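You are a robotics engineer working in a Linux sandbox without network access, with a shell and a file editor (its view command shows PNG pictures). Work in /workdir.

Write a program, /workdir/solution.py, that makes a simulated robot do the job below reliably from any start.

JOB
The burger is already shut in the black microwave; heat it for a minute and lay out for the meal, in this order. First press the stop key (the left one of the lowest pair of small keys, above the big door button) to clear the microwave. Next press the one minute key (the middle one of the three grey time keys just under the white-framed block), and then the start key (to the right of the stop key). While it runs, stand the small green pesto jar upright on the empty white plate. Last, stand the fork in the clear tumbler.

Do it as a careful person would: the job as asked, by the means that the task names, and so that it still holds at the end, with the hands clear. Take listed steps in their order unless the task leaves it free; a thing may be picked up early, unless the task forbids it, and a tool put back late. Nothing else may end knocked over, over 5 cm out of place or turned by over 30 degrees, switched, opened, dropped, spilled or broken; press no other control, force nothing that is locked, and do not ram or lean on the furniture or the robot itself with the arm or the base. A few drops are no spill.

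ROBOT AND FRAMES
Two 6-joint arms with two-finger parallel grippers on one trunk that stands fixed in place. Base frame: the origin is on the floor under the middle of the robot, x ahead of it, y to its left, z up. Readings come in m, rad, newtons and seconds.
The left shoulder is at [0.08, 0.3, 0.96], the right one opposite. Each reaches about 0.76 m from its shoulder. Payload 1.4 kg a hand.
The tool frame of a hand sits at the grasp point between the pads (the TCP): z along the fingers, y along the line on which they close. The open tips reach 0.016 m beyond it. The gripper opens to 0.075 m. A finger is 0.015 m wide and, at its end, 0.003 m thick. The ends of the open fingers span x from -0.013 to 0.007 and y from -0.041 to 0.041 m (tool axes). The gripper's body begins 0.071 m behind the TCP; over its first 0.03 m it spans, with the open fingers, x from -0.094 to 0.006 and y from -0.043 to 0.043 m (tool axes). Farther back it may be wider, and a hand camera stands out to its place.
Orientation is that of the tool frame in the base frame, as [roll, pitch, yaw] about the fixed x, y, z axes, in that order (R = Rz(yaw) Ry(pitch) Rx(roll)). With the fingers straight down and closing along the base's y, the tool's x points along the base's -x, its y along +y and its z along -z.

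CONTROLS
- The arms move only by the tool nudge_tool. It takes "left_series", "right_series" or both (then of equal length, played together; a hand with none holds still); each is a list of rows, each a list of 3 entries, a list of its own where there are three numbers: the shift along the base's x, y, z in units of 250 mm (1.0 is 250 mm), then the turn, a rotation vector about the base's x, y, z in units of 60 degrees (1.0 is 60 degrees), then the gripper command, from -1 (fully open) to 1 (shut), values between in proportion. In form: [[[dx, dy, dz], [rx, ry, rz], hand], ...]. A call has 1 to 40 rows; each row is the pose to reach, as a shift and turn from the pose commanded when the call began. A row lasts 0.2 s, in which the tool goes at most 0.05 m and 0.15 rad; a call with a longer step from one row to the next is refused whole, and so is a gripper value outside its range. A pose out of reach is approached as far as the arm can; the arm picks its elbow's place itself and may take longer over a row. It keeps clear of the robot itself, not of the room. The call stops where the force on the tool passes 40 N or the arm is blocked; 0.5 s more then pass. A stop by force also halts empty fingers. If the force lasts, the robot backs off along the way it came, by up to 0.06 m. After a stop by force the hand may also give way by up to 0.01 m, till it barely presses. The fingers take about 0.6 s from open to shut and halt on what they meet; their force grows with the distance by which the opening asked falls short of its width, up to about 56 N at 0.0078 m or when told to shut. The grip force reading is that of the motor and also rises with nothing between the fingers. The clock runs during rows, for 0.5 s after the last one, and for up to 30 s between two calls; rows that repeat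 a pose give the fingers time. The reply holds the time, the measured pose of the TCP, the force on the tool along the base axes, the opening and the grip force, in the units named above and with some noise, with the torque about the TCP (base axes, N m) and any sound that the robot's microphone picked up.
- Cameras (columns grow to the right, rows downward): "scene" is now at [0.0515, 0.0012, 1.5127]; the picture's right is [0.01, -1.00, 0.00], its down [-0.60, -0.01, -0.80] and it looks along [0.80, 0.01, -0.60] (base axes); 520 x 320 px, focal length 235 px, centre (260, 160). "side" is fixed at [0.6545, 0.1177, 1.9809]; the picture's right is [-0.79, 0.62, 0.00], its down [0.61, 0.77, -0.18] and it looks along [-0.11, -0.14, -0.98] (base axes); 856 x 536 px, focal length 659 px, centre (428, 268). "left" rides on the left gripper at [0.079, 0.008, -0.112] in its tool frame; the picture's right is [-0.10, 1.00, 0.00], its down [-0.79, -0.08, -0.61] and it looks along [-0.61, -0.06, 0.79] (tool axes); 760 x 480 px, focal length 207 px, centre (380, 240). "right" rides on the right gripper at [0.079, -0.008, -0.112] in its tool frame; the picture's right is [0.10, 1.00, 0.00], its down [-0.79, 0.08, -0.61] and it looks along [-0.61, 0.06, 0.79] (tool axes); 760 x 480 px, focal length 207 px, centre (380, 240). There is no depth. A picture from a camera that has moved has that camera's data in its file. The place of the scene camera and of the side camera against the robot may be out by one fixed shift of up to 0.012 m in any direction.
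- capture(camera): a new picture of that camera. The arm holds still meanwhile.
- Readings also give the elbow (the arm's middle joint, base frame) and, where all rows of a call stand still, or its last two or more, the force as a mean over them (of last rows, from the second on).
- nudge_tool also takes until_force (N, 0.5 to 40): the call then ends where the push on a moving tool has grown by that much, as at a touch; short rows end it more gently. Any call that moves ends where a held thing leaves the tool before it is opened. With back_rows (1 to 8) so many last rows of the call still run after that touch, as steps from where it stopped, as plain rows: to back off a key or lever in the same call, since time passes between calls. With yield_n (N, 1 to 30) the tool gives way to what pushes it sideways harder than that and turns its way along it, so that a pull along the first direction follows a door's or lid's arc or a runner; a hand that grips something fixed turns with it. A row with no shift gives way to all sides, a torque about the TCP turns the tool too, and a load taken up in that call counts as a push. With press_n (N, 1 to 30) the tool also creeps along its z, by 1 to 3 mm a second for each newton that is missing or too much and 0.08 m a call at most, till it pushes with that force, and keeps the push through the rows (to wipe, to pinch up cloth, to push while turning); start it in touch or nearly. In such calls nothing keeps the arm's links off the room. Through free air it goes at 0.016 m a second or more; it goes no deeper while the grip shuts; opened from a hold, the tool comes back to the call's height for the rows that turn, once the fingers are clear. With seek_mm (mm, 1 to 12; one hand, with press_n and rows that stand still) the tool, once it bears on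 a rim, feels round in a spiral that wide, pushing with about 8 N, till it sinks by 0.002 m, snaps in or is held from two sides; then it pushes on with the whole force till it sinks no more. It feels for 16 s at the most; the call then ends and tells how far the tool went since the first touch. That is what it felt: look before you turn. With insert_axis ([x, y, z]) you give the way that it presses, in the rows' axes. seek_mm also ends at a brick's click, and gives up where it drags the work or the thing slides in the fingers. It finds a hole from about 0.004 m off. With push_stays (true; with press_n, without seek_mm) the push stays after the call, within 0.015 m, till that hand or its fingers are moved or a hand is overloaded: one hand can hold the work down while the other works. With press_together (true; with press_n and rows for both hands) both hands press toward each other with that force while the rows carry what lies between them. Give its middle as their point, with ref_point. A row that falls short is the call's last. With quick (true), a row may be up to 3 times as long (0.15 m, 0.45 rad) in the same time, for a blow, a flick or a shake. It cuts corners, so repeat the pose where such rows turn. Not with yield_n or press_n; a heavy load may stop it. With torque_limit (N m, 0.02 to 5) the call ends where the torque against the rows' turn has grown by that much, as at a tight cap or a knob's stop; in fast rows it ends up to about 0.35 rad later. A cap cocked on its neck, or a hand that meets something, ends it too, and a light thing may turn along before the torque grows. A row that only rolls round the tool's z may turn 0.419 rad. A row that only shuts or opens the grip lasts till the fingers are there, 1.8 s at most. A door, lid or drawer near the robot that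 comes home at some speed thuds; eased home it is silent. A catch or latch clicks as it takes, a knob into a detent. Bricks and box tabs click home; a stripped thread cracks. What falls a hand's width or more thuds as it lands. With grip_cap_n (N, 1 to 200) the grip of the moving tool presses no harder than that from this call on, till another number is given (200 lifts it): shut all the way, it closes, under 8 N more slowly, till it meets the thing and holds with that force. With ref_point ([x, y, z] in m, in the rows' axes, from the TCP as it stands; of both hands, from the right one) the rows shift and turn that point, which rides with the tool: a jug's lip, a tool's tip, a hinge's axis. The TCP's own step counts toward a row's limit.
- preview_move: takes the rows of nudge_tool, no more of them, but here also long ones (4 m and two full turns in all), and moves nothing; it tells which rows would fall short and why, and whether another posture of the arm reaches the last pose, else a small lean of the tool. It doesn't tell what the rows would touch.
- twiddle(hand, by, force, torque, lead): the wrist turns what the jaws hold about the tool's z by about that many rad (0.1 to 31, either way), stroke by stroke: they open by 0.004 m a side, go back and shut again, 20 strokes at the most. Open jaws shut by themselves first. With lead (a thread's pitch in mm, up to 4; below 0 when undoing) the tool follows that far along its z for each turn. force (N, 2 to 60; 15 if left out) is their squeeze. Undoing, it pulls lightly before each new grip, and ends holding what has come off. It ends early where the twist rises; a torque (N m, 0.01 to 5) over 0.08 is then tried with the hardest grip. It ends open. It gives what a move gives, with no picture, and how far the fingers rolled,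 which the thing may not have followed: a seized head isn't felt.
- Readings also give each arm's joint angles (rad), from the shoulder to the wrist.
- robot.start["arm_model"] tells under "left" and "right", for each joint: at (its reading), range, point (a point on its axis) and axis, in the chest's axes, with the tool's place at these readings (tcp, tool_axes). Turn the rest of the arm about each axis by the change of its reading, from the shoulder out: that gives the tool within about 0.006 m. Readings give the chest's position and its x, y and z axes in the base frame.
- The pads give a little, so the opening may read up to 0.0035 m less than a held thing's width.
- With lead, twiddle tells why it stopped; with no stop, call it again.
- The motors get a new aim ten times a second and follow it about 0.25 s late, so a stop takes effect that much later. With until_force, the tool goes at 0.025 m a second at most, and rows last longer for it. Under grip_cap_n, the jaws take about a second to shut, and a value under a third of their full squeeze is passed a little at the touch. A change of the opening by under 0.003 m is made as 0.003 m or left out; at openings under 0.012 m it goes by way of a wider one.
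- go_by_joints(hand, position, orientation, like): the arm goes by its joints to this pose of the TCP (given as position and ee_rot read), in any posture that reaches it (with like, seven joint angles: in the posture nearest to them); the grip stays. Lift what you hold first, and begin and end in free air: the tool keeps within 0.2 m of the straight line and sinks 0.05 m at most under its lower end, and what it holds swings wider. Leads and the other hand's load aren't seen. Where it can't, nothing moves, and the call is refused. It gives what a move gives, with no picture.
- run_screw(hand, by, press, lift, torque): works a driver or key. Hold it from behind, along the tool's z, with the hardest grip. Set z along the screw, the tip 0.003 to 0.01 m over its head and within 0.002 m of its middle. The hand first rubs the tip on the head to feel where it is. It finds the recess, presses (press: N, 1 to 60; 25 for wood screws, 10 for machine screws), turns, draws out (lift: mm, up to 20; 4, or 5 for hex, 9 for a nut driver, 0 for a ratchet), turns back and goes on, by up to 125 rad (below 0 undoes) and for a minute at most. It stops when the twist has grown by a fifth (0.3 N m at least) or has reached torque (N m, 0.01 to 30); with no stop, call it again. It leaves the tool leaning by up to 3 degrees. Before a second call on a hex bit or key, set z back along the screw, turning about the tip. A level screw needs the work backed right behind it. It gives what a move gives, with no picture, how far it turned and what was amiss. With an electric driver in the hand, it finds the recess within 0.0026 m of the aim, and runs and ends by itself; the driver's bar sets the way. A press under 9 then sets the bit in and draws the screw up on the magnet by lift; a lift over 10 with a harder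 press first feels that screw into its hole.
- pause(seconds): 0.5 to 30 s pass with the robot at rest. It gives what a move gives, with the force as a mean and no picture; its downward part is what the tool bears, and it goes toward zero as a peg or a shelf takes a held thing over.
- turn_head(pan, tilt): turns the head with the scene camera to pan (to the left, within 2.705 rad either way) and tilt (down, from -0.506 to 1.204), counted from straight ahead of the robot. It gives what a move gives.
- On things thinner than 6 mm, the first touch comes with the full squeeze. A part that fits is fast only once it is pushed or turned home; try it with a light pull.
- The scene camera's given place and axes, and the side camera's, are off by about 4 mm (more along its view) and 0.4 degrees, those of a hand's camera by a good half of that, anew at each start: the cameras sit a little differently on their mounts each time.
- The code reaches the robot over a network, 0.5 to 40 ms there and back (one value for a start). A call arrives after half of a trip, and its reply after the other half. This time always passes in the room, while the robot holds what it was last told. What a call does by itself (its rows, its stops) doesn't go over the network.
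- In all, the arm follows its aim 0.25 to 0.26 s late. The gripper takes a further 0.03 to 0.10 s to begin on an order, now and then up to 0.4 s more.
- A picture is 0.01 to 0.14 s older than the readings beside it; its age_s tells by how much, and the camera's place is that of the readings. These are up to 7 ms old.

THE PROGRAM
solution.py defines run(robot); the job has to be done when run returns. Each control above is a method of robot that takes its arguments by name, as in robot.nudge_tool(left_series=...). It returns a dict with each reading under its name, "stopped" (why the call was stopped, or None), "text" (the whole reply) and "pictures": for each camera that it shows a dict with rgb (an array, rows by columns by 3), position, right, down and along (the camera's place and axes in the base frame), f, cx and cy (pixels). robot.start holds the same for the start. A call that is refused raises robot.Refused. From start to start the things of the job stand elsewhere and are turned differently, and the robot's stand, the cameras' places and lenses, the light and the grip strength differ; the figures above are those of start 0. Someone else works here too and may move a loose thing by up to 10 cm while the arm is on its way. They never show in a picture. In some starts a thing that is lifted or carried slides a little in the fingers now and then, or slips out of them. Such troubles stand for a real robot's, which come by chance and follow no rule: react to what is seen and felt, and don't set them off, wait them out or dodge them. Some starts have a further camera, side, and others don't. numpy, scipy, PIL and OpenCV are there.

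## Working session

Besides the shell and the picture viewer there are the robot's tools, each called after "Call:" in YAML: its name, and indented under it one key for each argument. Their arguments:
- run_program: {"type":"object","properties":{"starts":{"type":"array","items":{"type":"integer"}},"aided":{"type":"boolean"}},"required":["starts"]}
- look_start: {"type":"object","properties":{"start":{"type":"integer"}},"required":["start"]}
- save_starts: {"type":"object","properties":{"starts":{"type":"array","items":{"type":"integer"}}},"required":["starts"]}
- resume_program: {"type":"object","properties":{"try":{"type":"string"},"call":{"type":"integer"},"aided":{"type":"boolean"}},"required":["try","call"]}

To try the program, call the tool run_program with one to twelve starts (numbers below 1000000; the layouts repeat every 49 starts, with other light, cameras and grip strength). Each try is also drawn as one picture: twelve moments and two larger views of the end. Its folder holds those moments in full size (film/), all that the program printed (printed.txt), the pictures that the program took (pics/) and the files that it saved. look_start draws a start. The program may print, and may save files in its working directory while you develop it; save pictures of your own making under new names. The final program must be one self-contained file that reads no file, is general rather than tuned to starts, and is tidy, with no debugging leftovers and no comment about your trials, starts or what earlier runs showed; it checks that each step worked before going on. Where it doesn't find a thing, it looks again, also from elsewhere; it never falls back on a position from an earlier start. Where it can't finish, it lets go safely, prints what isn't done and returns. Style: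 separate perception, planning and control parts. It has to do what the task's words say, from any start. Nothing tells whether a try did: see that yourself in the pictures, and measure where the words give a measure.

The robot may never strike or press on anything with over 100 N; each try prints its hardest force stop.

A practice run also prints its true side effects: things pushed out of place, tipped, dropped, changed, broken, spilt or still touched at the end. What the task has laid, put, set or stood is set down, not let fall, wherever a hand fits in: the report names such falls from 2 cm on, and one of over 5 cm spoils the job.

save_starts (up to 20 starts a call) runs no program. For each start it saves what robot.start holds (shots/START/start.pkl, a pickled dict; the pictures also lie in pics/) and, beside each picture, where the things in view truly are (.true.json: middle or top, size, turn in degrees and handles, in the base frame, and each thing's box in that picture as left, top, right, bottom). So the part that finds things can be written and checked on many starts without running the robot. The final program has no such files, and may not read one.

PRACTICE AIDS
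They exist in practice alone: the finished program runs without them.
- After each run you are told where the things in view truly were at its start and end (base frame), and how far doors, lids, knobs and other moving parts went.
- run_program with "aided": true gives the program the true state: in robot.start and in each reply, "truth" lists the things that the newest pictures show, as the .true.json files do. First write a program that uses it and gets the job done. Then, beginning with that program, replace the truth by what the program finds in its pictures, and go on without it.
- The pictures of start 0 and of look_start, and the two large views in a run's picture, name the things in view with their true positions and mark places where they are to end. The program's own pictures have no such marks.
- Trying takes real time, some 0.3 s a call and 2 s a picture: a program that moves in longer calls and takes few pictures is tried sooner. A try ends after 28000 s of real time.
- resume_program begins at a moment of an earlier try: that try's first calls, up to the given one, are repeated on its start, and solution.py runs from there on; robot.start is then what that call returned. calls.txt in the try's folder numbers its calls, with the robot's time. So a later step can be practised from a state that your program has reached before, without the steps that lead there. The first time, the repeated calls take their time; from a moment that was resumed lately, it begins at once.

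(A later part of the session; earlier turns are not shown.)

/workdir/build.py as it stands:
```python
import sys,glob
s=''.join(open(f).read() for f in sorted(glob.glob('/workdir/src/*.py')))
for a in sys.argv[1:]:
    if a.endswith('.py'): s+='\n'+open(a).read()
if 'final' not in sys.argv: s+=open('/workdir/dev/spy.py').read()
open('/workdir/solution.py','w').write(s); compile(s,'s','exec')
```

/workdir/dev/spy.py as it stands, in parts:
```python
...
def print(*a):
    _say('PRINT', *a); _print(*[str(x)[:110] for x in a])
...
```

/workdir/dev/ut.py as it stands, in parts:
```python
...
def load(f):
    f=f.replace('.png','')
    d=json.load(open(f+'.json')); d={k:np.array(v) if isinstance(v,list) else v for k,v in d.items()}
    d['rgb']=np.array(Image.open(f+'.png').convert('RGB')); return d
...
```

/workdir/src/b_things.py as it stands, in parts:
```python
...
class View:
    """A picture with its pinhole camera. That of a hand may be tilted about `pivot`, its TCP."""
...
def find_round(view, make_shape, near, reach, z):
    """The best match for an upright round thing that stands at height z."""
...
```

Call:
run_program:
  starts: [201034,201000,201003,201007,201011,201013,201016,201020,201027,201036,201038,201042]

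```text
start 201034: the program ran to its end; ended at 158 s after 174 calls; force stops 0; side effects: none; picture: runs/041_start201034/film.png
truly, at the start (base frame, m): stop key middle [0.804, -0.289, 0.976], slid to -0.0 (shut 0.0, open 0.001); one min key middle [0.798, -0.309, 1.046], slid to -0.0 (shut 0.0, open 0.001); start key middle [0.793, -0.327, 0.977], slid to -0.0 (shut 0.0, open 0.001); green pesto jar middle [0.59, -0.265, 0.943], turned -171.0 degrees; side plate middle [0.472, 0.023, 0.91], turned 5.0 degrees; fork middle [0.426, 0.257, 0.911], turned 152.0 degrees; tumbler middle [0.591, 0.223, 0.946], turned -177.0 degrees; lid middle [0.59, -0.265, 0.983], turned -171.0 degrees; top drawer middle [0.592, 0.467, 0.779], slid to 0.0 (shut 0.0, open 0.475); second drawer middle [0.592, 0.467, 0.635], slid to 0.0 (shut 0.0, open 0.475); right cupboard door middle [0.394, -0.135, 0.51], turned to 0.0 degrees (shut 0.0, open 108.0); pasta bag middle [0.714, -0.409, 0.962], turned -180.0 degrees
truly, at the end (base frame, m): stop key middle [0.804, -0.289, 0.976], slid to -0.0 (shut 0.0, open 0.001); one min key middle [0.798, -0.309, 1.046], slid to -0.0 (shut 0.0, open 0.001); start key middle [0.793, -0.327, 0.977], slid to -0.0 (shut 0.0, open 0.001); green pesto jar middle [0.472, 0.024, 0.949], turned -133.0 degrees; side plate middle [0.472, 0.023, 0.91], turned 5.0 degrees; fork middle [0.617, 0.221, 0.99], turned -180.0 degrees; tumbler middle [0.586, 0.221, 0.946], turned 180.0 degrees; lid middle [0.472, 0.024, 0.989], turned -133.0 degrees
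truly, parts that move: stop key slides from 0 (shut) to 1 (open) mm: -0 at the start, -0 to -0 on the way, -0 at the end; one min key slides from 0 (shut) to 1 (open) mm: -0 at the start, -0 to -0 on the way, -0 at the end; start key slides from 0 (shut) to 1 (open) mm: -0 at the start, -0 to -0 on the way, -0 at the end; top drawer slides from 0 (shut) to 475 (open) mm: 0 at the start, 0 to 0 on the way, 0 at the end; second drawer slides from 0 (shut) to 475 (open) mm: 0 at the start, 0 to 0 on the way, 0 at the end; right cupboard door turns from 0 (shut) to 108 (open) degrees: 0 at the start, 0 to 0 on the way, 0 at the end; thaw by weight key slides from 0 (shut) to 1 (open) mm: -0 at the start, -0 to -0 on the way, -0 at the end; pizza key slides from 0 (shut) to 1 (open) mm: -0 at the start, -0 to -0 on the way, -0 at the end
Done.

start 201000: the program ran to its end; ended at 110 s after 119 calls; force stops 0; side effects: none; picture: runs/041_start201000/film.png
truly, at the start (base frame, m): stop key middle [0.804, -0.289, 0.976], slid to -0.0 (shut 0.0, open 0.001); one min key middle [0.798, -0.309, 1.046], slid to -0.0 (shut 0.0, open 0.001); start key middle [0.793, -0.327, 0.977], slid to -0.0 (shut 0.0, open 0.001); green pesto jar middle [0.467, -0.176, 0.943], turned 132.0 degrees; side plate middle [0.585, 0.017, 0.91], turned -90.0 degrees; fork middle [0.442, 0.192, 0.911], turned -19.0 degrees; tumbler middle [0.59, 0.21, 0.946], turned -90.0 degrees; lid middle [0.467, -0.176, 0.983], turned 132.0 degrees; top drawer middle [0.592, 0.467, 0.779], slid to 0.0 (shut 0.0, open 0.475); second drawer middle [0.592, 0.467, 0.635], slid to 0.0 (shut 0.0, open 0.475); right cupboard door middle [0.394, -0.135, 0.51], turned to 0.0 degrees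 (shut 0.0, open 108.0); pasta bag middle [0.714, -0.409, 0.962], turned -180.0 degrees
truly, at the end (base frame, m): stop key middle [0.804, -0.289, 0.976], slid to -0.0 (shut 0.0, open 0.001); one min key middle [0.798, -0.309, 1.046], slid to -0.0 (shut 0.0, open 0.001); start key middle [0.793, -0.327, 0.977], slid to -0.0 (shut 0.0, open 0.001); green pesto jar middle [0.591, 0.021, 0.949], turned 146.0 degrees; side plate middle [0.585, 0.017, 0.91], turned -90.0 degrees; fork middle [0.619, 0.205, 0.988], turned -8.0 degrees; tumbler middle [0.59, 0.21, 0.946], turned -90.0 degrees
truly, parts that move: stop key slides from 0 (shut) to 1 (open) mm: -0 at the start, -0 to -0 on the way, -0 at the end; one min key slides from 0 (shut) to 1 (open) mm: -0 at the start, -0 to -0 on the way, -0 at the end; start key slides from 0 (shut) to 1 (open) mm: -0 at the start, -0 to -0 on the way, -0 at the end; top drawer slides from 0 (shut) to 475 (open) mm: 0 at the start, 0 to 0 on the way, 0 at the end; second drawer slides from 0 (shut) to 475 (open) mm: 0 at the start, 0 to 0 on the way, 0 at the end; right cupboard door turns from 0 (shut) to 108 (open) degrees: 0 at the start, 0 to 0 on the way, 0 at the end; thaw by weight key slides from 0 (shut) to 1 (open) mm: -0 at the start, -0 to -0 on the way, -0 at the end; pizza key slides from 0 (shut) to 1 (open) mm: -0 at the start, -0 to -0 on the way, -0 at the end
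Done.

start 201003: the program ran to its end; ended at 109 s after 113 calls; force stops 0; side effects: none; picture: runs/041_start201003/film.png
truly, at the start (base frame, m): stop key middle [0.804, -0.289, 0.976], slid to -0.0 (shut 0.0, open 0.001); one min key middle [0.798, -0.309, 1.046], slid to -0.0 (shut 0.0, open 0.001); start key middle [0.793, -0.327, 0.977], slid to -0.0 (shut 0.0, open 0.001); green pesto jar middle [0.535, -0.206, 0.943], turned -12.0 degrees; side plate middle [0.584, 0.013, 0.91], turned 82.0 degrees; fork middle [0.465, 0.367, 0.911], turned -30.0 degrees; tumbler middle [0.59, 0.24, 0.946], turned -37.0 degrees; lid middle [0.535, -0.206, 0.983], turned -12.0 degrees; top drawer middle [0.592, 0.467, 0.779], slid to 0.0 (shut 0.0, open 0.475); second drawer middle [0.592, 0.467, 0.635], slid to 0.0 (shut 0.0, open 0.475); right cupboard door middle [0.394, -0.135, 0.51], turned to 0.0 degrees (shut 0.0, open 108.0); pasta bag middle [0.714, -0.409, 0.962], turned -180.0 degrees
truly, at the end (base frame, m): stop key middle [0.804, -0.289, 0.976], slid to -0.0 (shut 0.0, open 0.001); one min key middle [0.798, -0.309, 1.046], slid to -0.0 (shut 0.0, open 0.001); start key middle [0.793, -0.327, 0.977], slid to -0.0 (shut 0.0, open 0.001); green pesto jar middle [0.585, 0.014, 0.949], turned 9.0 degrees; side plate middle [0.584, 0.013, 0.91], turned 82.0 degrees; fork middle [0.619, 0.24, 0.988], turned -4.0 degrees; tumbler middle [0.59, 0.24, 0.946], turned -37.0 degrees
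truly, parts that move: stop key slides from 0 (shut) to 1 (open) mm: -0 at the start, -0 to -0 on the way, -0 at the end; one min key slides from 0 (shut) to 1 (open) mm: -0 at the start, -0 to -0 on the way, -0 at the end; start key slides from 0 (shut) to 1 (open) mm: -0 at the start, -0 to -0 on the way, -0 at the end; top drawer slides from 0 (shut) to 475 (open) mm: 0 at the start, 0 to 0 on the way, 0 at the end; second drawer slides from 0 (shut) to 475 (open) mm: 0 at the start, 0 to 0 on the way, 0 at the end; right cupboard door turns from 0 (shut) to 108 (open) degrees: 0 at the start, 0 to 0 on the way, 0 at the end; pizza key slides from 0 (shut) to 1 (open) mm: -0 at the start, -0 to -0 on the way, -0 at the end; thaw by weight key slides from 0 (shut) to 1 (open) mm: -0 at the start, -0 to -0 on the way, -0 at the end
Done.

start 201007: the program ran to its end; ended at 119 s after 126 calls; force stops 0; side effects: none; picture: runs/041_start201007/film.png
truly, at the start (base frame, m): stop key middle [0.804, -0.289, 0.976], slid to -0.0 (shut 0.0, open 0.001); one min key middle [0.798, -0.309, 1.046], slid to -0.0 (shut 0.0, open 0.001); start key middle [0.793, -0.327, 0.977], slid to -0.0 (shut 0.0, open 0.001); green pesto jar middle [0.532, -0.276, 0.943], turned -90.0 degrees; side plate middle [0.454, 0.018, 0.91], turned 95.0 degrees; fork middle [0.478, 0.294, 0.911], turned -74.0 degrees; tumbler middle [0.6, 0.264, 0.946], turned -59.0 degrees; lid middle [0.532, -0.276, 0.983], turned -90.0 degrees; top drawer middle [0.592, 0.467, 0.779], slid to 0.0 (shut 0.0, open 0.475); second drawer middle [0.592, 0.467, 0.635], slid to 0.0 (shut 0.0, open 0.475); right cupboard door middle [0.394, -0.135, 0.51], turned to 0.0 degrees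 (shut 0.0, open 108.0); pasta bag middle [0.714, -0.409, 0.962], turned -180.0 degrees
truly, at the end (base frame, m): stop key middle [0.804, -0.289, 0.976], slid to -0.0 (shut 0.0, open 0.001); one min key middle [0.798, -0.309, 1.046], slid to -0.0 (shut 0.0, open 0.001); start key middle [0.793, -0.327, 0.977], slid to -0.0 (shut 0.0, open 0.001); green pesto jar middle [0.462, 0.006, 0.949], turned -53.0 degrees; side plate middle [0.454, 0.018, 0.91], turned 95.0 degrees; fork middle [0.631, 0.262, 0.99], turned 177.0 degrees; tumbler middle [0.6, 0.264, 0.946], turned -59.0 degrees; lid middle [0.462, 0.006, 0.989], turned -53.0 degrees
truly, parts that move: stop key slides from 0 (shut) to 1 (open) mm: -0 at the start, -0 to -0 on the way, -0 at the end; one min key slides from 0 (shut) to 1 (open) mm: -0 at the start, -0 to -0 on the way, -0 at the end; start key slides from 0 (shut) to 1 (open) mm: -0 at the start, -0 to -0 on the way, -0 at the end; top drawer slides from 0 (shut) to 475 (open) mm: 0 at the start, 0 to 0 on the way, 0 at the end; second drawer slides from 0 (shut) to 475 (open) mm: 0 at the start, 0 to 0 on the way, 0 at the end; right cupboard door turns from 0 (shut) to 108 (open) degrees: 0 at the start, 0 to 0 on the way, 0 at the end; microwave wall switch turns from -10 (shut) to 10 (open) degrees: 10 at the start, 10 to 10 on the way, 10 at the end; pizza key slides from 0 (shut) to 1 (open) mm: -0 at the start, -0 to -0 on the way, -0 at the end
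Done.

start 201011: the program ran to its end; ended at 121 s after 126 calls; force stops 0; side effects: none; picture: runs/041_start201011/film.png
truly, at the start (base frame, m): stop key middle [0.754, -0.339, 0.976], slid to -0.0 (shut 0.0, open 0.001); one min key middle [0.748, -0.359, 1.046], slid to -0.0 (shut 0.0, open 0.001); start key middle [0.743, -0.377, 0.977], slid to -0.0 (shut 0.0, open 0.001); green pesto jar middle [0.51, -0.339, 0.943], turned 115.0 degrees; side plate middle [0.494, -0.02, 0.91], turned 103.0 degrees; fork middle [0.357, 0.273, 0.911], turned -114.0 degrees; tumbler middle [0.535, 0.25, 0.946], turned -89.0 degrees; lid middle [0.51, -0.339, 0.983], turned 115.0 degrees; pasta bag middle [0.664, -0.459, 0.962], turned -180.0 degrees; microwave wall switch middle [0.666, -0.489, 1.046], turned to 10.0 degrees (shut -10.0, open 10.0); cook power key middle [0.748, -0.359, 1.031], slid to -0.0 (shut 0.0, open 0.001); ten sec key middle [0.742, -0.379, 1.046], slid to -0.0 (shut 0.0, open 0.001); weight up key middle [0.744, -0.374, 1.012], slid to -0.0 (shut 0.0, open 0.001); ready meal key middle [0.742, -0.379, 1.065], slid to -0.0 (shut 0.0, open 0.001); hot drink key middle [0.748, -0.359, 1.065], slid to -0.0 (shut 0.0, open 0.001); ten min key middle [0.754, -0.338, 1.046], slid to -0.0 (shut 0.0, open 0.001)
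truly, at the end (base frame, m): stop key middle [0.754, -0.339, 0.976], slid to -0.0 (shut 0.0, open 0.001); one min key middle [0.748, -0.359, 1.046], slid to -0.0 (shut 0.0, open 0.001); start key middle [0.743, -0.377, 0.977], slid to -0.0 (shut 0.0, open 0.001); green pesto jar middle [0.497, -0.023, 0.949], turned 152.0 degrees; side plate middle [0.494, -0.02, 0.91], turned 103.0 degrees; fork middle [0.566, 0.254, 0.99], turned -173.0 degrees; tumbler middle [0.535, 0.25, 0.946], turned -89.0 degrees; lid middle [0.497, -0.023, 0.989], turned 152.0 degrees; microwave wall switch middle [0.666, -0.489, 1.046], turned to 10.0 degrees (shut -10.0, open 10.0)
truly, parts that move: stop key slides from 0 (shut) to 1 (open) mm: -0 at the start, -0 to -0 on the way, -0 at the end; one min key slides from 0 (shut) to 1 (open) mm: -0 at the start, -0 to -0 on the way, -0 at the end; start key slides from 0 (shut) to 1 (open) mm: -0 at the start, -0 to -0 on the way, -0 at the end; microwave wall switch turns from -10 (shut) to 10 (open) degrees: 10 at the start, 10 to 10 on the way, 10 at the end; cook power key slides from 0 (shut) to 1 (open) mm: -0 at the start, -0 to -0 on the way, -0 at the end; ten sec key slides from 0 (shut) to 1 (open) mm: -0 at the start, -0 to -0 on the way, -0 at the end; weight up key slides from 0 (shut) to 1 (open) mm: -0 at the start, -0 to -0 on the way, -0 at the end; ready meal key slides from 0 (shut) to 1 (open) mm: -0 at the start, -0 to -0 on the way, -0 at the end
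Done.

start 201013: the program ran to its end; ended at 115 s after 120 calls; force stops 0; side effects: none; picture: runs/041_start201013/film.png
truly, at the start (base frame, m): stop key middle [0.804, -0.289, 0.976], slid to -0.0 (shut 0.0, open 0.001); one min key middle [0.798, -0.309, 1.046], slid to -0.0 (shut 0.0, open 0.001); start key middle [0.793, -0.327, 0.977], slid to -0.0 (shut 0.0, open 0.001); green pesto jar middle [0.45, -0.123, 0.943], turned -154.0 degrees; side plate middle [0.583, 0.045, 0.91], turned -175.0 degrees; fork middle [0.543, 0.292, 0.911], turned -172.0 degrees; tumbler middle [0.59, 0.21, 0.946], turned -90.0 degrees; lid middle [0.45, -0.123, 0.983], turned -154.0 degrees; top drawer middle [0.592, 0.467, 0.779], slid to 0.0 (shut 0.0, open 0.475); second drawer middle [0.592, 0.467, 0.635], slid to 0.0 (shut 0.0, open 0.475); right cupboard door middle [0.394, -0.135, 0.51], turned to 0.0 degrees (shut 0.0, open 108.0); pasta bag middle [0.714, -0.409, 0.962], turned -180.0 degrees
truly, at the end (base frame, m): stop key middle [0.804, -0.289, 0.976], slid to -0.0 (shut 0.0, open 0.001); one min key middle [0.798, -0.309, 1.046], slid to -0.0 (shut 0.0, open 0.001); start key middle [0.793, -0.327, 0.977], slid to -0.0 (shut 0.0, open 0.001); green pesto jar middle [0.585, 0.043, 0.949], turned -133.0 degrees; side plate middle [0.583, 0.045, 0.91], turned -175.0 degrees; fork middle [0.622, 0.207, 0.99], turned 166.0 degrees; tumbler middle [0.592, 0.215, 0.946], turned -94.0 degrees
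truly, parts that move: stop key slides from 0 (shut) to 1 (open) mm: -0 at the start, -0 to -0 on the way, -0 at the end; one min key slides from 0 (shut) to 1 (open) mm: -0 at the start, -0 to -0 on the way, -0 at the end; start key slides from 0 (shut) to 1 (open) mm: -0 at the start, -0 to -0 on the way, -0 at the end; top drawer slides from 0 (shut) to 475 (open) mm: 0 at the start, 0 to 0 on the way, 0 at the end; second drawer slides from 0 (shut) to 475 (open) mm: 0 at the start, 0 to 0 on the way, 0 at the end; right cupboard door turns from 0 (shut) to 108 (open) degrees: 0 at the start, 0 to 0 on the way, 0 at the end; thaw by weight key slides from 0 (shut) to 1 (open) mm: -0 at the start, -0 to -0 on the way, -0 at the end; pizza key slides from 0 (shut) to 1 (open) mm: -0 at the start, -0 to -0 on the way, -0 at the end
Done.

start 201016: the program ran to its end; ended at 114 s after 122 calls; force stops 0; side effects: none; picture: runs/041_start201016/film.png
truly, at the start (base frame, m): stop key middle [0.804, -0.389, 0.976], slid to -0.0 (shut 0.0, open 0.001); one min key middle [0.798, -0.409, 1.046], slid to -0.0 (shut 0.0, open 0.001); start key middle [0.793, -0.427, 0.977], slid to -0.0 (shut 0.0, open 0.001); green pesto jar middle [0.599, -0.292, 0.943], turned -55.0 degrees; side plate middle [0.452, -0.055, 0.91], turned 4.0 degrees; fork middle [0.465, 0.192, 0.911], turned 112.0 degrees; tumbler middle [0.59, 0.11, 0.946], turned -90.0 degrees; lid middle [0.599, -0.292, 0.983], turned -55.0 degrees; top drawer middle [0.592, 0.367, 0.779], slid to 0.0 (shut 0.0, open 0.475); second drawer middle [0.592, 0.367, 0.635], slid to 0.0 (shut 0.0, open 0.475); right cupboard door middle [0.394, -0.235, 0.51], turned to 0.0 degrees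 (shut 0.0, open 108.0)
truly, at the end (base frame, m): stop key middle [0.804, -0.389, 0.976], slid to -0.0 (shut 0.0, open 0.001); one min key middle [0.798, -0.409, 1.046], slid to -0.0 (shut 0.0, open 0.001); start key middle [0.793, -0.427, 0.977], slid to -0.0 (shut 0.0, open 0.001); green pesto jar middle [0.451, -0.056, 0.949], turned -21.0 degrees; side plate middle [0.452, -0.055, 0.91], turned 4.0 degrees; fork middle [0.619, 0.098, 0.99], turned 158.0 degrees; tumbler middle [0.591, 0.11, 0.946], turned -90.0 degrees; lid middle [0.451, -0.056, 0.989], turned -21.0 degrees
truly, parts that move: stop key slides from 0 (shut) to 1 (open) mm: -0 at the start, -0 to -0 on the way, -0 at the end; one min key slides from 0 (shut) to 1 (open) mm: -0 at the start, -0 to -0 on the way, -0 at the end; start key slides from 0 (shut) to 1 (open) mm: -0 at the start, -0 to -0 on the way, -0 at the end; top drawer slides from 0 (shut) to 475 (open) mm: 0 at the start, 0 to 0 on the way, 0 at the end; second drawer slides from 0 (shut) to 475 (open) mm: 0 at the start, 0 to 0 on the way, 0 at the end; right cupboard door turns from 0 (shut) to 108 (open) degrees: 0 at the start, 0 to 0 on the way, 0 at the end; pizza key slides from 0 (shut) to 1 (open) mm: -0 at the start, -0 to -0 on the way, -0 at the end; thaw by weight key slides from 0 (shut) to 1 (open) mm: -0 at the start, -0 to -0 on the way, -0 at the end
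Done.

start 201020: the program ran to its end; ended at 114 s after 121 calls; force stops 0; side effects: none; picture: runs/041_start201020/film.png
truly, at the start (base frame, m): stop key middle [0.804, -0.389, 0.976], slid to -0.0 (shut 0.0, open 0.001); one min key middle [0.798, -0.409, 1.046], slid to -0.0 (shut 0.0, open 0.001); start key middle [0.793, -0.427, 0.977], slid to -0.0 (shut 0.0, open 0.001); green pesto jar middle [0.475, -0.273, 0.943], turned -21.0 degrees; side plate middle [0.532, -0.083, 0.91], turned 0.0 degrees; fork middle [0.433, 0.118, 0.911], turned 137.0 degrees; tumbler middle [0.59, 0.11, 0.946], turned -90.0 degrees; lid middle [0.475, -0.273, 0.983], turned -21.0 degrees; top drawer middle [0.592, 0.367, 0.779], slid to 0.0 (shut 0.0, open 0.475); second drawer middle [0.592, 0.367, 0.635], slid to 0.0 (shut 0.0, open 0.475); right cupboard door middle [0.394, -0.235, 0.51], turned to 0.0 degrees (shut 0.0, open 108.0)
truly, at the end (base frame, m): stop key middle [0.804, -0.389, 0.976], slid to -0.0 (shut 0.0, open 0.001); one min key middle [0.798, -0.409, 1.046], slid to -0.0 (shut 0.0, open 0.001); start key middle [0.793, -0.427, 0.977], slid to -0.0 (shut 0.0, open 0.001); green pesto jar middle [0.535, -0.082, 0.949], turned 2.0 degrees; side plate middle [0.532, -0.083, 0.91], turned 0.0 degrees; fork middle [0.619, 0.1, 0.99], turned 160.0 degrees; tumbler middle [0.59, 0.11, 0.946], turned -90.0 degrees; lid middle [0.535, -0.082, 0.989], turned 2.0 degrees
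truly, parts that move: stop key slides from 0 (shut) to 1 (open) mm: -0 at the start, -0 to -0 on the way, -0 at the end; one min key slides from 0 (shut) to 1 (open) mm: -0 at the start, -0 to -0 on the way, -0 at the end; start key slides from 0 (shut) to 1 (open) mm: -0 at the start, -0 to -0 on the way, -0 at the end; top drawer slides from 0 (shut) to 475 (open) mm: 0 at the start, 0 to 0 on the way, 0 at the end; second drawer slides from 0 (shut) to 475 (open) mm: 0 at the start, 0 to 0 on the way, 0 at the end; right cupboard door turns from 0 (shut) to 108 (open) degrees: 0 at the start, 0 to 0 on the way, 0 at the end; pizza key slides from 0 (shut) to 1 (open) mm: -0 at the start, -0 to -0 on the way, -0 at the end; thaw by weight key slides from 0 (shut) to 1 (open) mm: -0 at the start, -0 to -0 on the way, -0 at the end
Done.

start 201027: the program ran to its end; ended at 109 s after 117 calls; force stops 0; side effects: none; picture: runs/041_start201027/film.png
truly, at the start (base frame, m): stop key middle [0.804, -0.389, 0.976], slid to -0.0 (shut 0.0, open 0.001); one min key middle [0.798, -0.409, 1.046], slid to -0.0 (shut 0.0, open 0.001); start key middle [0.793, -0.427, 0.977], slid to -0.0 (shut 0.0, open 0.001); green pesto jar middle [0.497, -0.361, 0.943], turned 69.0 degrees; side plate middle [0.541, -0.172, 0.91], turned 162.0 degrees; fork middle [0.45, 0.247, 0.911], turned 158.0 degrees; tumbler middle [0.534, 0.117, 0.946], turned -176.0 degrees; lid middle [0.497, -0.361, 0.983], turned 69.0 degrees; top drawer middle [0.592, 0.367, 0.779], slid to 0.0 (shut 0.0, open 0.475); second drawer middle [0.592, 0.367, 0.635], slid to 0.0 (shut 0.0, open 0.475); right cupboard door middle [0.394, -0.235, 0.51], turned to 0.0 degrees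 (shut 0.0, open 108.0)
truly, at the end (base frame, m): stop key middle [0.804, -0.389, 0.976], slid to -0.0 (shut 0.0, open 0.001); one min key middle [0.798, -0.409, 1.046], slid to -0.0 (shut 0.0, open 0.001); start key middle [0.793, -0.427, 0.977], slid to -0.0 (shut 0.0, open 0.001); green pesto jar middle [0.544, -0.17, 0.949], turned 91.0 degrees; side plate middle [0.541, -0.172, 0.91], turned 162.0 degrees; fork middle [0.565, 0.105, 0.99], turned 157.0 degrees; tumbler middle [0.537, 0.118, 0.946], turned -177.0 degrees; lid middle [0.544, -0.17, 0.989], turned 91.0 degrees
truly, parts that move: stop key slides from 0 (shut) to 1 (open) mm: -0 at the start, -0 to -0 on the way, -0 at the end; one min key slides from 0 (shut) to 1 (open) mm: -0 at the start, -0 to -0 on the way, -0 at the end; start key slides from 0 (shut) to 1 (open) mm: -0 at the start, -0 to -0 on the way, -0 at the end; top drawer slides from 0 (shut) to 475 (open) mm: 0 at the start, 0 to 0 on the way, 0 at the end; second drawer slides from 0 (shut) to 475 (open) mm: 0 at the start, 0 to 0 on the way, 0 at the end; right cupboard door turns from 0 (shut) to 108 (open) degrees: 0 at the start, 0 to 0 on the way, 0 at the end; pizza key slides from 0 (shut) to 1 (open) mm: -0 at the start, -0 to -0 on the way, -0 at the end; thaw by weight key slides from 0 (shut) to 1 (open) mm: -0 at the start, -0 to -0 on the way, -0 at the end
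Done.

start 201036: the program ran to its end; ended at 116 s after 124 calls; force stops 0; side effects: none; picture: runs/041_start201036/film.png
truly, at the start (base frame, m): stop key middle [0.804, -0.289, 0.976], slid to -0.0 (shut 0.0, open 0.001); one min key middle [0.798, -0.309, 1.046], slid to -0.0 (shut 0.0, open 0.001); start key middle [0.793, -0.327, 0.977], slid to -0.0 (shut 0.0, open 0.001); green pesto jar middle [0.524, -0.289, 0.943], turned -119.0 degrees; side plate middle [0.472, -0.004, 0.91], turned 57.0 degrees; fork middle [0.433, 0.295, 0.911], turned 134.0 degrees; tumbler middle [0.59, 0.21, 0.946], turned -90.0 degrees; lid middle [0.524, -0.289, 0.983], turned -120.0 degrees; top drawer middle [0.592, 0.467, 0.779], slid to 0.0 (shut 0.0, open 0.475); right cupboard door middle [0.394, -0.135, 0.51], turned to 0.0 degrees (shut 0.0, open 108.0); pasta bag middle [0.714, -0.409, 0.962], turned -180.0 degrees; second drawer middle [0.592, 0.467, 0.635], slid to 0.0 (shut 0.0, open 0.475)
truly, at the end (base frame, m): stop key middle [0.804, -0.289, 0.976], slid to -0.0 (shut 0.0, open 0.001); one min key middle [0.798, -0.309, 1.046], slid to -0.0 (shut 0.0, open 0.001); start key middle [0.793, -0.327, 0.977], slid to -0.0 (shut 0.0, open 0.001); green pesto jar middle [0.478, 0.001, 0.949], turned -85.0 degrees; side plate middle [0.472, -0.004, 0.91], turned 57.0 degrees; fork middle [0.621, 0.207, 0.991], turned 177.0 degrees; tumbler middle [0.59, 0.21, 0.946], turned -90.0 degrees; lid middle [0.478, 0.001, 0.989], turned -85.0 degrees
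truly, parts that move: stop key slides from 0 (shut) to 1 (open) mm: -0 at the start, -0 to -0 on the way, -0 at the end; one min key slides from 0 (shut) to 1 (open) mm: -0 at the start, -0 to -0 on the way, -0 at the end; start key slides from 0 (shut) to 1 (open) mm: -0 at the start, -0 to -0 on the way, -0 at the end; top drawer slides from 0 (shut) to 475 (open) mm: 0 at the start, 0 to 0 on the way, 0 at the end; right cupboard door turns from 0 (shut) to 108 (open) degrees: 0 at the start, 0 to 0 on the way, 0 at the end; second drawer slides from 0 (shut) to 475 (open) mm: 0 at the start, 0 to 0 on the way, 0 at the end; pizza key slides from 0 (shut) to 1 (open) mm: -0 at the start, -0 to -0 on the way, -0 at the end; thaw by weight key slides from 0 (shut) to 1 (open) mm: -0 at the start, -0 to -0 on the way, -0 at the end
Done.

start 201038: the program ran to its end; ended at 111 s after 118 calls; force stops 0; side effects: none; picture: runs/041_start201038/film.png
truly, at the start (base frame, m): stop key middle [0.804, -0.289, 0.976], slid to -0.0 (shut 0.0, open 0.001); one min key middle [0.798, -0.309, 1.046], slid to -0.0 (shut 0.0, open 0.001); start key middle [0.793, -0.327, 0.977], slid to -0.0 (shut 0.0, open 0.001); green pesto jar middle [0.586, -0.152, 0.943], turned -165.0 degrees; side plate middle [0.57, 0.03, 0.91], turned -90.0 degrees; fork middle [0.517, 0.335, 0.911], turned 156.0 degrees; tumbler middle [0.482, 0.2, 0.946], turned -66.0 degrees; lid middle [0.586, -0.152, 0.983], turned -166.0 degrees; top drawer middle [0.592, 0.467, 0.779], slid to 0.0 (shut 0.0, open 0.475); second drawer middle [0.592, 0.467, 0.635], slid to 0.0 (shut 0.0, open 0.475); right cupboard door middle [0.394, -0.135, 0.51], turned to 0.0 degrees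 (shut 0.0, open 108.0); pasta bag middle [0.714, -0.409, 0.962], turned -180.0 degrees
truly, at the end (base frame, m): stop key middle [0.804, -0.289, 0.976], slid to -0.0 (shut 0.0, open 0.001); one min key middle [0.798, -0.309, 1.046], slid to -0.0 (shut 0.0, open 0.001); start key middle [0.793, -0.327, 0.977], slid to -0.0 (shut 0.0, open 0.001); green pesto jar middle [0.57, 0.036, 0.949], turned -149.0 degrees; side plate middle [0.57, 0.03, 0.91], turned -90.0 degrees; fork middle [0.512, 0.193, 0.99], turned 167.0 degrees; tumbler middle [0.482, 0.2, 0.946], turned -66.0 degrees
truly, parts that move: stop key slides from 0 (shut) to 1 (open) mm: -0 at the start, -0 to -0 on the way, -0 at the end; one min key slides from 0 (shut) to 1 (open) mm: -0 at the start, -0 to -0 on the way, -0 at the end; start key slides from 0 (shut) to 1 (open) mm: -0 at the start, -0 to -0 on the way, -0 at the end; top drawer slides from 0 (shut) to 475 (open) mm: 0 at the start, 0 to 0 on the way, 0 at the end; second drawer slides from 0 (shut) to 475 (open) mm: 0 at the start, 0 to 0 on the way, 0 at the end; right cupboard door turns from 0 (shut) to 108 (open) degrees: 0 at the start, 0 to 0 on the way, 0 at the end; pizza key slides from 0 (shut) to 1 (open) mm: -0 at the start, -0 to -0 on the way, -0 at the end; thaw by weight key slides from 0 (shut) to 1 (open) mm: -0 at the start, -0 to -0 on the way, -0 at the end
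Done.

start 201042: the program ran to its end; ended at 121 s after 121 calls; force stops 0; side effects: none; picture: runs/041_start201042/film.png
truly, at the start (base frame, m): stop key middle [0.804, -0.289, 0.976], slid to -0.0 (shut 0.0, open 0.001); one min key middle [0.798, -0.309, 1.046], slid to -0.0 (shut 0.0, open 0.001); start key middle [0.793, -0.327, 0.977], slid to -0.0 (shut 0.0, open 0.001); green pesto jar middle [0.51, -0.185, 0.943], turned -27.0 degrees; side plate middle [0.46, 0.041, 0.91], turned 170.0 degrees; fork middle [0.551, 0.313, 0.911], turned 169.0 degrees; tumbler middle [0.59, 0.21, 0.946], turned -90.0 degrees; lid middle [0.51, -0.185, 0.983], turned -28.0 degrees; top drawer middle [0.592, 0.467, 0.779], slid to 0.0 (shut 0.0, open 0.475); right cupboard door middle [0.394, -0.135, 0.51], turned to 0.0 degrees (shut 0.0, open 108.0); second drawer middle [0.592, 0.467, 0.635], slid to 0.0 (shut 0.0, open 0.475); pasta bag middle [0.714, -0.409, 0.962], turned -180.0 degrees
truly, at the end (base frame, m): stop key middle [0.804, -0.289, 0.976], slid to -0.0 (shut 0.0, open 0.001); one min key middle [0.798, -0.309, 1.046], slid to -0.0 (shut 0.0, open 0.001); start key middle [0.793, -0.327, 0.977], slid to -0.0 (shut 0.0, open 0.001); green pesto jar middle [0.46, 0.042, 0.949], turned -3.0 degrees; side plate middle [0.46, 0.041, 0.91], turned 170.0 degrees; fork middle [0.623, 0.195, 0.991], turned 178.0 degrees; tumbler middle [0.592, 0.193, 0.946], turned -109.0 degrees
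truly, parts that move: stop key slides from 0 (shut) to 1 (open) mm: -0 at the start, -0 to -0 on the way, -0 at the end; one min key slides from 0 (shut) to 1 (open) mm: -0 at the start, -0 to -0 on the way, -0 at the end; start key slides from 0 (shut) to 1 (open) mm: -0 at the start, -0 to -0 on the way, -0 at the end; top drawer slides from 0 (shut) to 475 (open) mm: 0 at the start, 0 to 0 on the way, 0 at the end; right cupboard door turns from 0 (shut) to 108 (open) degrees: 0 at the start, 0 to 0 on the way, 0 at the end; second drawer slides from 0 (shut) to 475 (open) mm: 0 at the start, 0 to 0 on the way, 0 at the end; microwave wall switch turns from -10 (shut) to 10 (open) degrees: 10 at the start, 10 to 10 on the way, 10 at the end; thaw by weight key slides from 0 (shut) to 1 (open) mm: -0 at the start, -0 to -0 on the way, -0 at the end
Done.
```

```bash
cd /workdir; cat dev/timing.py; python dev/timing.py 41 2>&1 | tail -14; ls runs/041_start201042 runs/041_start201042/pics | tr '\n' ' '
```

```text
import glob,sys,re
for r in sys.argv[1:]:
  out=[]
  for f in sorted(glob.glob('/workdir/runs/%03d_start*/log.txt'%int(r))):
    L=[l for l in open(f) if re.match(r'\d',l)]
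    k=[i for i,l in enumerate(L) if 'push' in l.split()[1] and 'click' in l]
    j=[l for l in L[k[-1]:] if 'release/set_fingers' in l and re.search(r' w7',l)] if k else []
    p=[l for l in L[k[-1]:] if 'place_jar/set_jar_down' in l] if k else []
    out.append('%s:%dclk/%.0f'%(f.split('start')[1][:-8],len(k),float(p[-1].split()[0])-2-float(L[k[-1]].split()[0])) if p else '-')
  print(*out)

runs/041_start201042: calls.txt film film.png pics printed.txt solution.py  runs/041_start201042/pics: 000_left.json 000_left.png 000_right.json 000_right.png 000_scene.json 000_scene.png 000_side.json 000_side.png 002_left.json 002_left.png 003_right.json 003_right.png 006_scene.json 006_scene.png 007_scene.json 007_scene.png 008_scene.json 008_scene.png 009_scene.json 009_scene.png 010_scene.json 010_scene.png 012_right.json 012_right.png 013_right.json 013_right.png 016_right.json 016_right.png 018_right.json 018_right.png 020_right.json 020_right.png 022_right.json 022_right.png 026_right.json 026_right.png 028_right.json 028_right.png 030_right.json 030_right.png 032_right.json 032_right.png 035_right.json 035_right.png 037_right.json 037_right.png 039_right.json 039_right.png 041_right.json 041_right.png 043_right.json 043_right.png 046_right.json 046_right.png 050_right.json 050_right.png 052_right.json 052_right.png 054_right.json 054_right.png 059_scene.json 059_scene.png 060_right.json 060_right.png 062_right.json 062_right.png 064_right.json 064_right.png 066_right.json 066_right.png 069_right.json 069_right.png 071_right.json 071_right.png 073_right.json 073_right.png 075_right.json 075_right.png 078_right.json 078_right.png 080_right.json 080_right.png 081_right.json 081_right.png 093_right.json 093_right.png 095_scene.json 095_scene.png 096_scene.json 096_scene.png 098_left.json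 098_left.png 101_left.json 101_left.png 103_left.json 103_left.png 106_left.json 106_left.png 108_left.json 108_left.png 111_left.json 111_left.png 119_left.json 119_left.png 120_left.json 120_left.png 123_left.json 123_left.png 125_scene.json 125_scene.png 131_scene.json 131_scene.png 135_left.json 135_left.png 138_scene.json 138_scene.png 
```

View /workdir/runs/041_start201042/film.png

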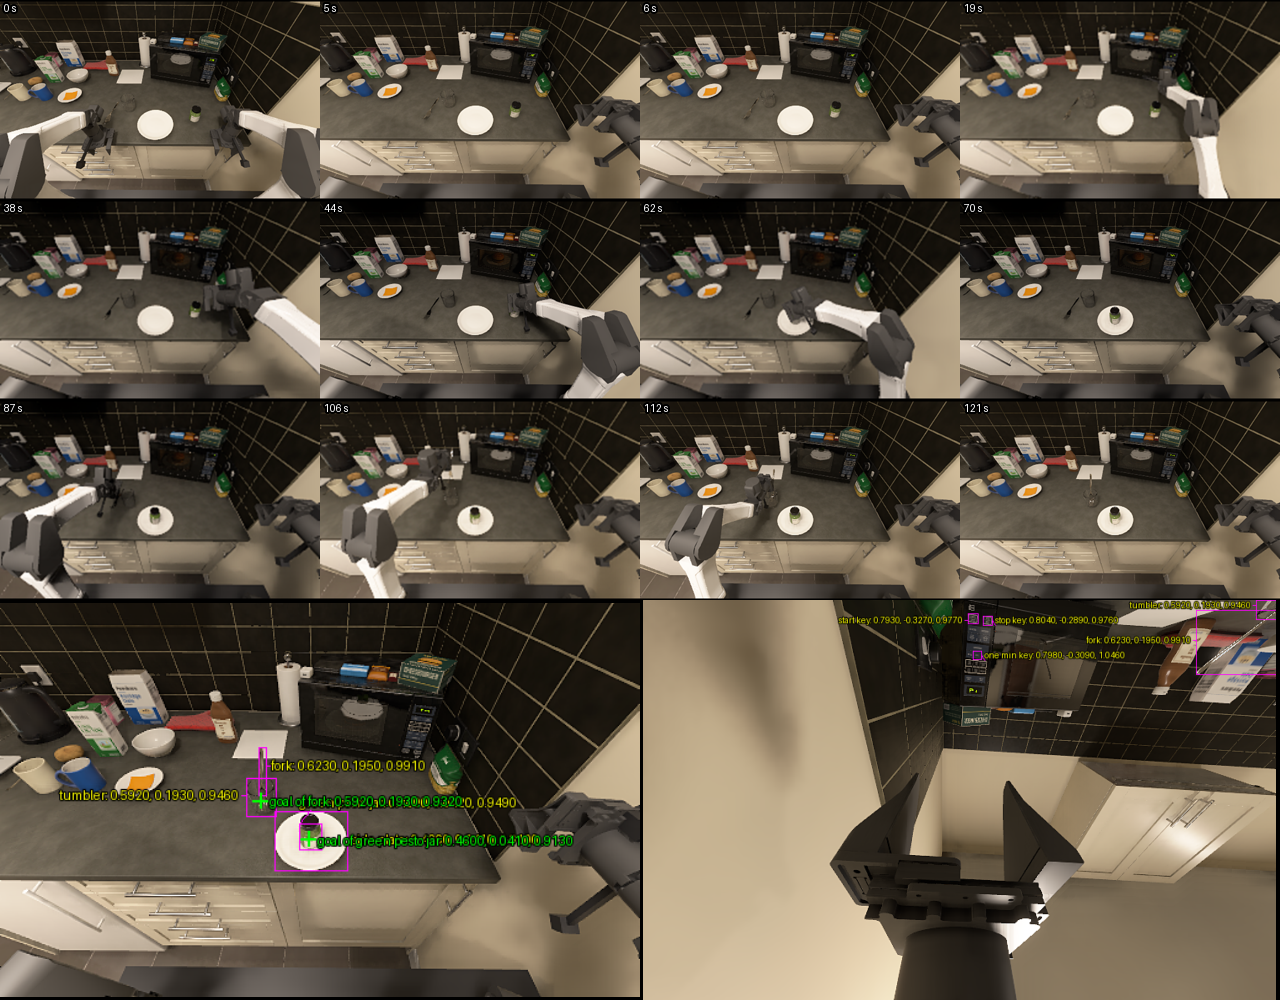

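```bash
cd /workdir; cat dev/mont.py; python - <<'EOF'
import json,numpy as np,cv2,glob
exec(''.join(open(f).read() for f in sorted(glob.glob('/workdir/src/*.py'))))
d='runs/041_start201042/pics/'
for n in ('095','096','125','131','138'):
    j=json.load(open(d+n+'_scene.json')); p=dict(j); p['rgb']=cv2.imread(d+n+'_scene.png')[...,::-1]
    try:
        v=View(p); s=find_round(v,tumbler_shape,np.array([.59,.21,.9]),.06,.9); print(n,s.place.round(4),round(s.score,2))
    except Exception as e: print(n,e,j.keys())
EOF
python dev/mont.py 3 0.66 41:201042 108 111 119 120 123 135; sed -n '100,140p' runs/041_start201042/calls.txt | tr '\n' ';'
```

```text
import sys,cv2,numpy as np,glob
cols,sc=int(sys.argv[1]),float(sys.argv[2]); ims=[]; d=None
for a in sys.argv[3:]:
    if ':' in a: r,s=a.split(':'); d=sorted(glob.glob('/workdir/runs/%03d_start%s*'%(int(r),s)))[0]; continue
    f=glob.glob(d+'/pics/%03d_*.png'%int(a.rstrip('m')))[0]; im=cv2.imread(f)
    if 'scene' not in f: im=im[::-1,::-1]
    if a.endswith('m'): h,w=im.shape[:2]; im=im[h//4:,w//8:w-w//8] 
    im=cv2.resize(im,(int(760*sc),int(480*sc)),interpolation=cv2.INTER_AREA); cv2.putText(im,'%s #%s'%(s,a),(3,14),0,.45,(0,255,255),1); ims.append(im)
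while len(ims)%cols: ims.append(ims[0]*0)
cv2.imwrite('/workdir/m1.png',np.vstack([np.hstack(ims[i:i+cols]) for i in range(0,len(ims),cols)]))
095 [0.5899 0.1917 0.9   ] 0.6
096 [0.5898 0.1917 0.9   ] 0.61
125 [0.6037 0.1763 0.9   ] 0.32
131 [0.5695 0.1849 0.9   ] 0.25
138 [0.5926 0.1753 0.9   ] 0.52
100 98.3 s nudge_tool;101 99.5 s nudge_tool;102 100.8 s nudge_tool;103 102.6 s nudge_tool;104 102.7 s capture;105 103.0 s capture;106 105.7 s nudge_tool;107 105.7 s capture;108 106.9 s nudge_tool;109 107.0 s capture;110 108.2 s nudge_tool;111 109.4 s nudge_tool;112 110.2 s nudge_tool;113 110.9 s nudge_tool;114 111.8 s nudge_tool;115 111.9 s capture;116 113.3 s nudge_tool;117 114.8 s nudge_tool;118 116.8 s nudge_tool;119 116.8 s capture;120 121.3 s nudge_tool;121 121.3 s capture;
```

View /workdir/m1.png

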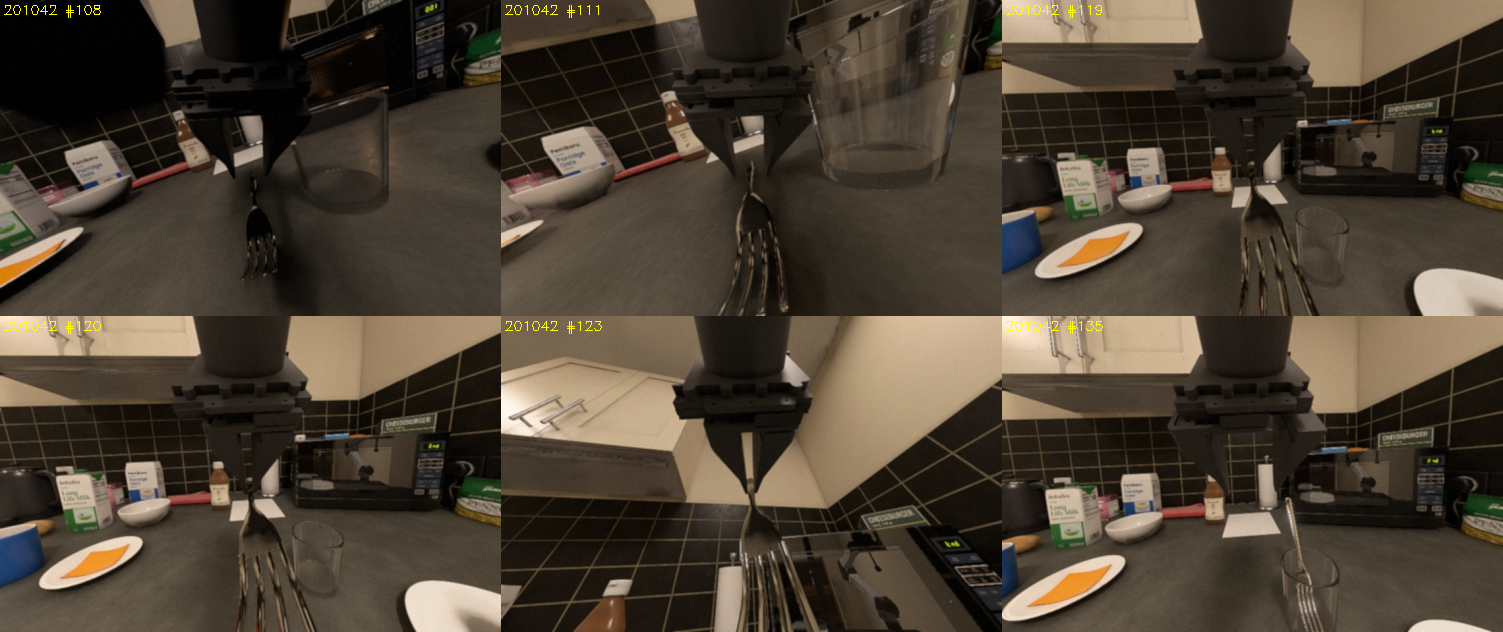

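```bash
cd /workdir; sed -n '76,100p' runs/041_start201042/calls.txt | tr '\n' ';'; sed 's/^def _gr2.*$/def _gr2(s): _gr(s)/' dev/p_resume.py > dev/p_resume0.py; python build.py dev/p_resume0.py
```

```text
76 61.6 s nudge_tool;77 62.3 s nudge_tool;78 63.1 s nudge_tool;79 63.8 s nudge_tool;80 65.0 s nudge_tool;81 66.7 s nudge_tool;82 66.8 s capture;83 70.1 s nudge_tool;84 70.2 s capture;85 70.5 s capture;86 73.8 s nudge_tool;87 73.9 s capture;88 77.3 s nudge_tool;89 77.4 s capture;90 81.5 s nudge_tool;91 81.6 s capture;92 86.8 s nudge_tool;93 86.8 s capture;94 90.6 s nudge_tool;95 90.6 s capture;96 94.0 s nudge_tool;97 94.0 s capture;98 96.8 s nudge_tool;99 97.6 s nudge_tool;100 98.3 s nudge_tool;
```

Call:
resume_program:
  try: "041_start201042"
  call: 83
  aided: true

```text
start 201042: the program ran to its end; ended at 177 s after 81 calls; force stops 0; side effects: tumbler was pushed out of place; picture: runs/042_start201042/film.png
truly, at the start (base frame, m): stop key middle [0.804, -0.289, 0.976], slid to -0.0 (shut 0.0, open 0.001); one min key middle [0.798, -0.309, 1.046], slid to -0.0 (shut 0.0, open 0.001); start key middle [0.793, -0.327, 0.977], slid to -0.0 (shut 0.0, open 0.001); green pesto jar middle [0.51, -0.185, 0.943], turned -27.0 degrees; side plate middle [0.46, 0.041, 0.91], turned 170.0 degrees; fork middle [0.551, 0.313, 0.911], turned 169.0 degrees; tumbler middle [0.59, 0.21, 0.946], turned -90.0 degrees; lid middle [0.51, -0.185, 0.983], turned -28.0 degrees; top drawer middle [0.592, 0.467, 0.779], slid to 0.0 (shut 0.0, open 0.475); right cupboard door middle [0.394, -0.135, 0.51], turned to 0.0 degrees (shut 0.0, open 108.0); second drawer middle [0.592, 0.467, 0.635], slid to 0.0 (shut 0.0, open 0.475); pasta bag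 middle [0.714, -0.409, 0.962], turned -180.0 degrees
truly, at the end (base frame, m): stop key middle [0.804, -0.289, 0.976], slid to -0.0 (shut 0.0, open 0.001); one min key middle [0.798, -0.309, 1.046], slid to -0.0 (shut 0.0, open 0.001); start key middle [0.793, -0.327, 0.977], slid to -0.0 (shut 0.0, open 0.001); green pesto jar middle [0.46, 0.042, 0.949], turned -3.0 degrees; side plate middle [0.46, 0.041, 0.91], turned 170.0 degrees; fork middle [0.71, 0.223, 0.99], turned 177.0 degrees; tumbler middle [0.679, 0.225, 0.946], turned -86.0 degrees
truly, parts that move: stop key slides from 0 (shut) to 1 (open) mm: -0 at the start, -0 to -0 on the way, -0 at the end; one min key slides from 0 (shut) to 1 (open) mm: -0 at the start, -0 to -0 on the way, -0 at the end; start key slides from 0 (shut) to 1 (open) mm: -0 at the start, -0 to -0 on the way, -0 at the end; top drawer slides from 0 (shut) to 475 (open) mm: 0 at the start, 0 to 0 on the way, 0 at the end; right cupboard door turns from 0 (shut) to 108 (open) degrees: 0 at the start, 0 to 0 on the way, 0 at the end; second drawer slides from 0 (shut) to 475 (open) mm: 0 at the start, 0 to 0 on the way, 0 at the end; microwave wall switch turns from -10 (shut) to 10 (open) degrees: 10 at the start, 10 to 10 on the way, 10 at the end; thaw by weight key slides from 0 (shut) to 1 (open) mm: -0 at the start, -0 to -0 on the way, -0 at the end
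Setback: the fork is out of reach.
Setback: a move was cut short: stopped in row 3 (left hand): the arm was blocked (hand on something outside); 
Done.
```

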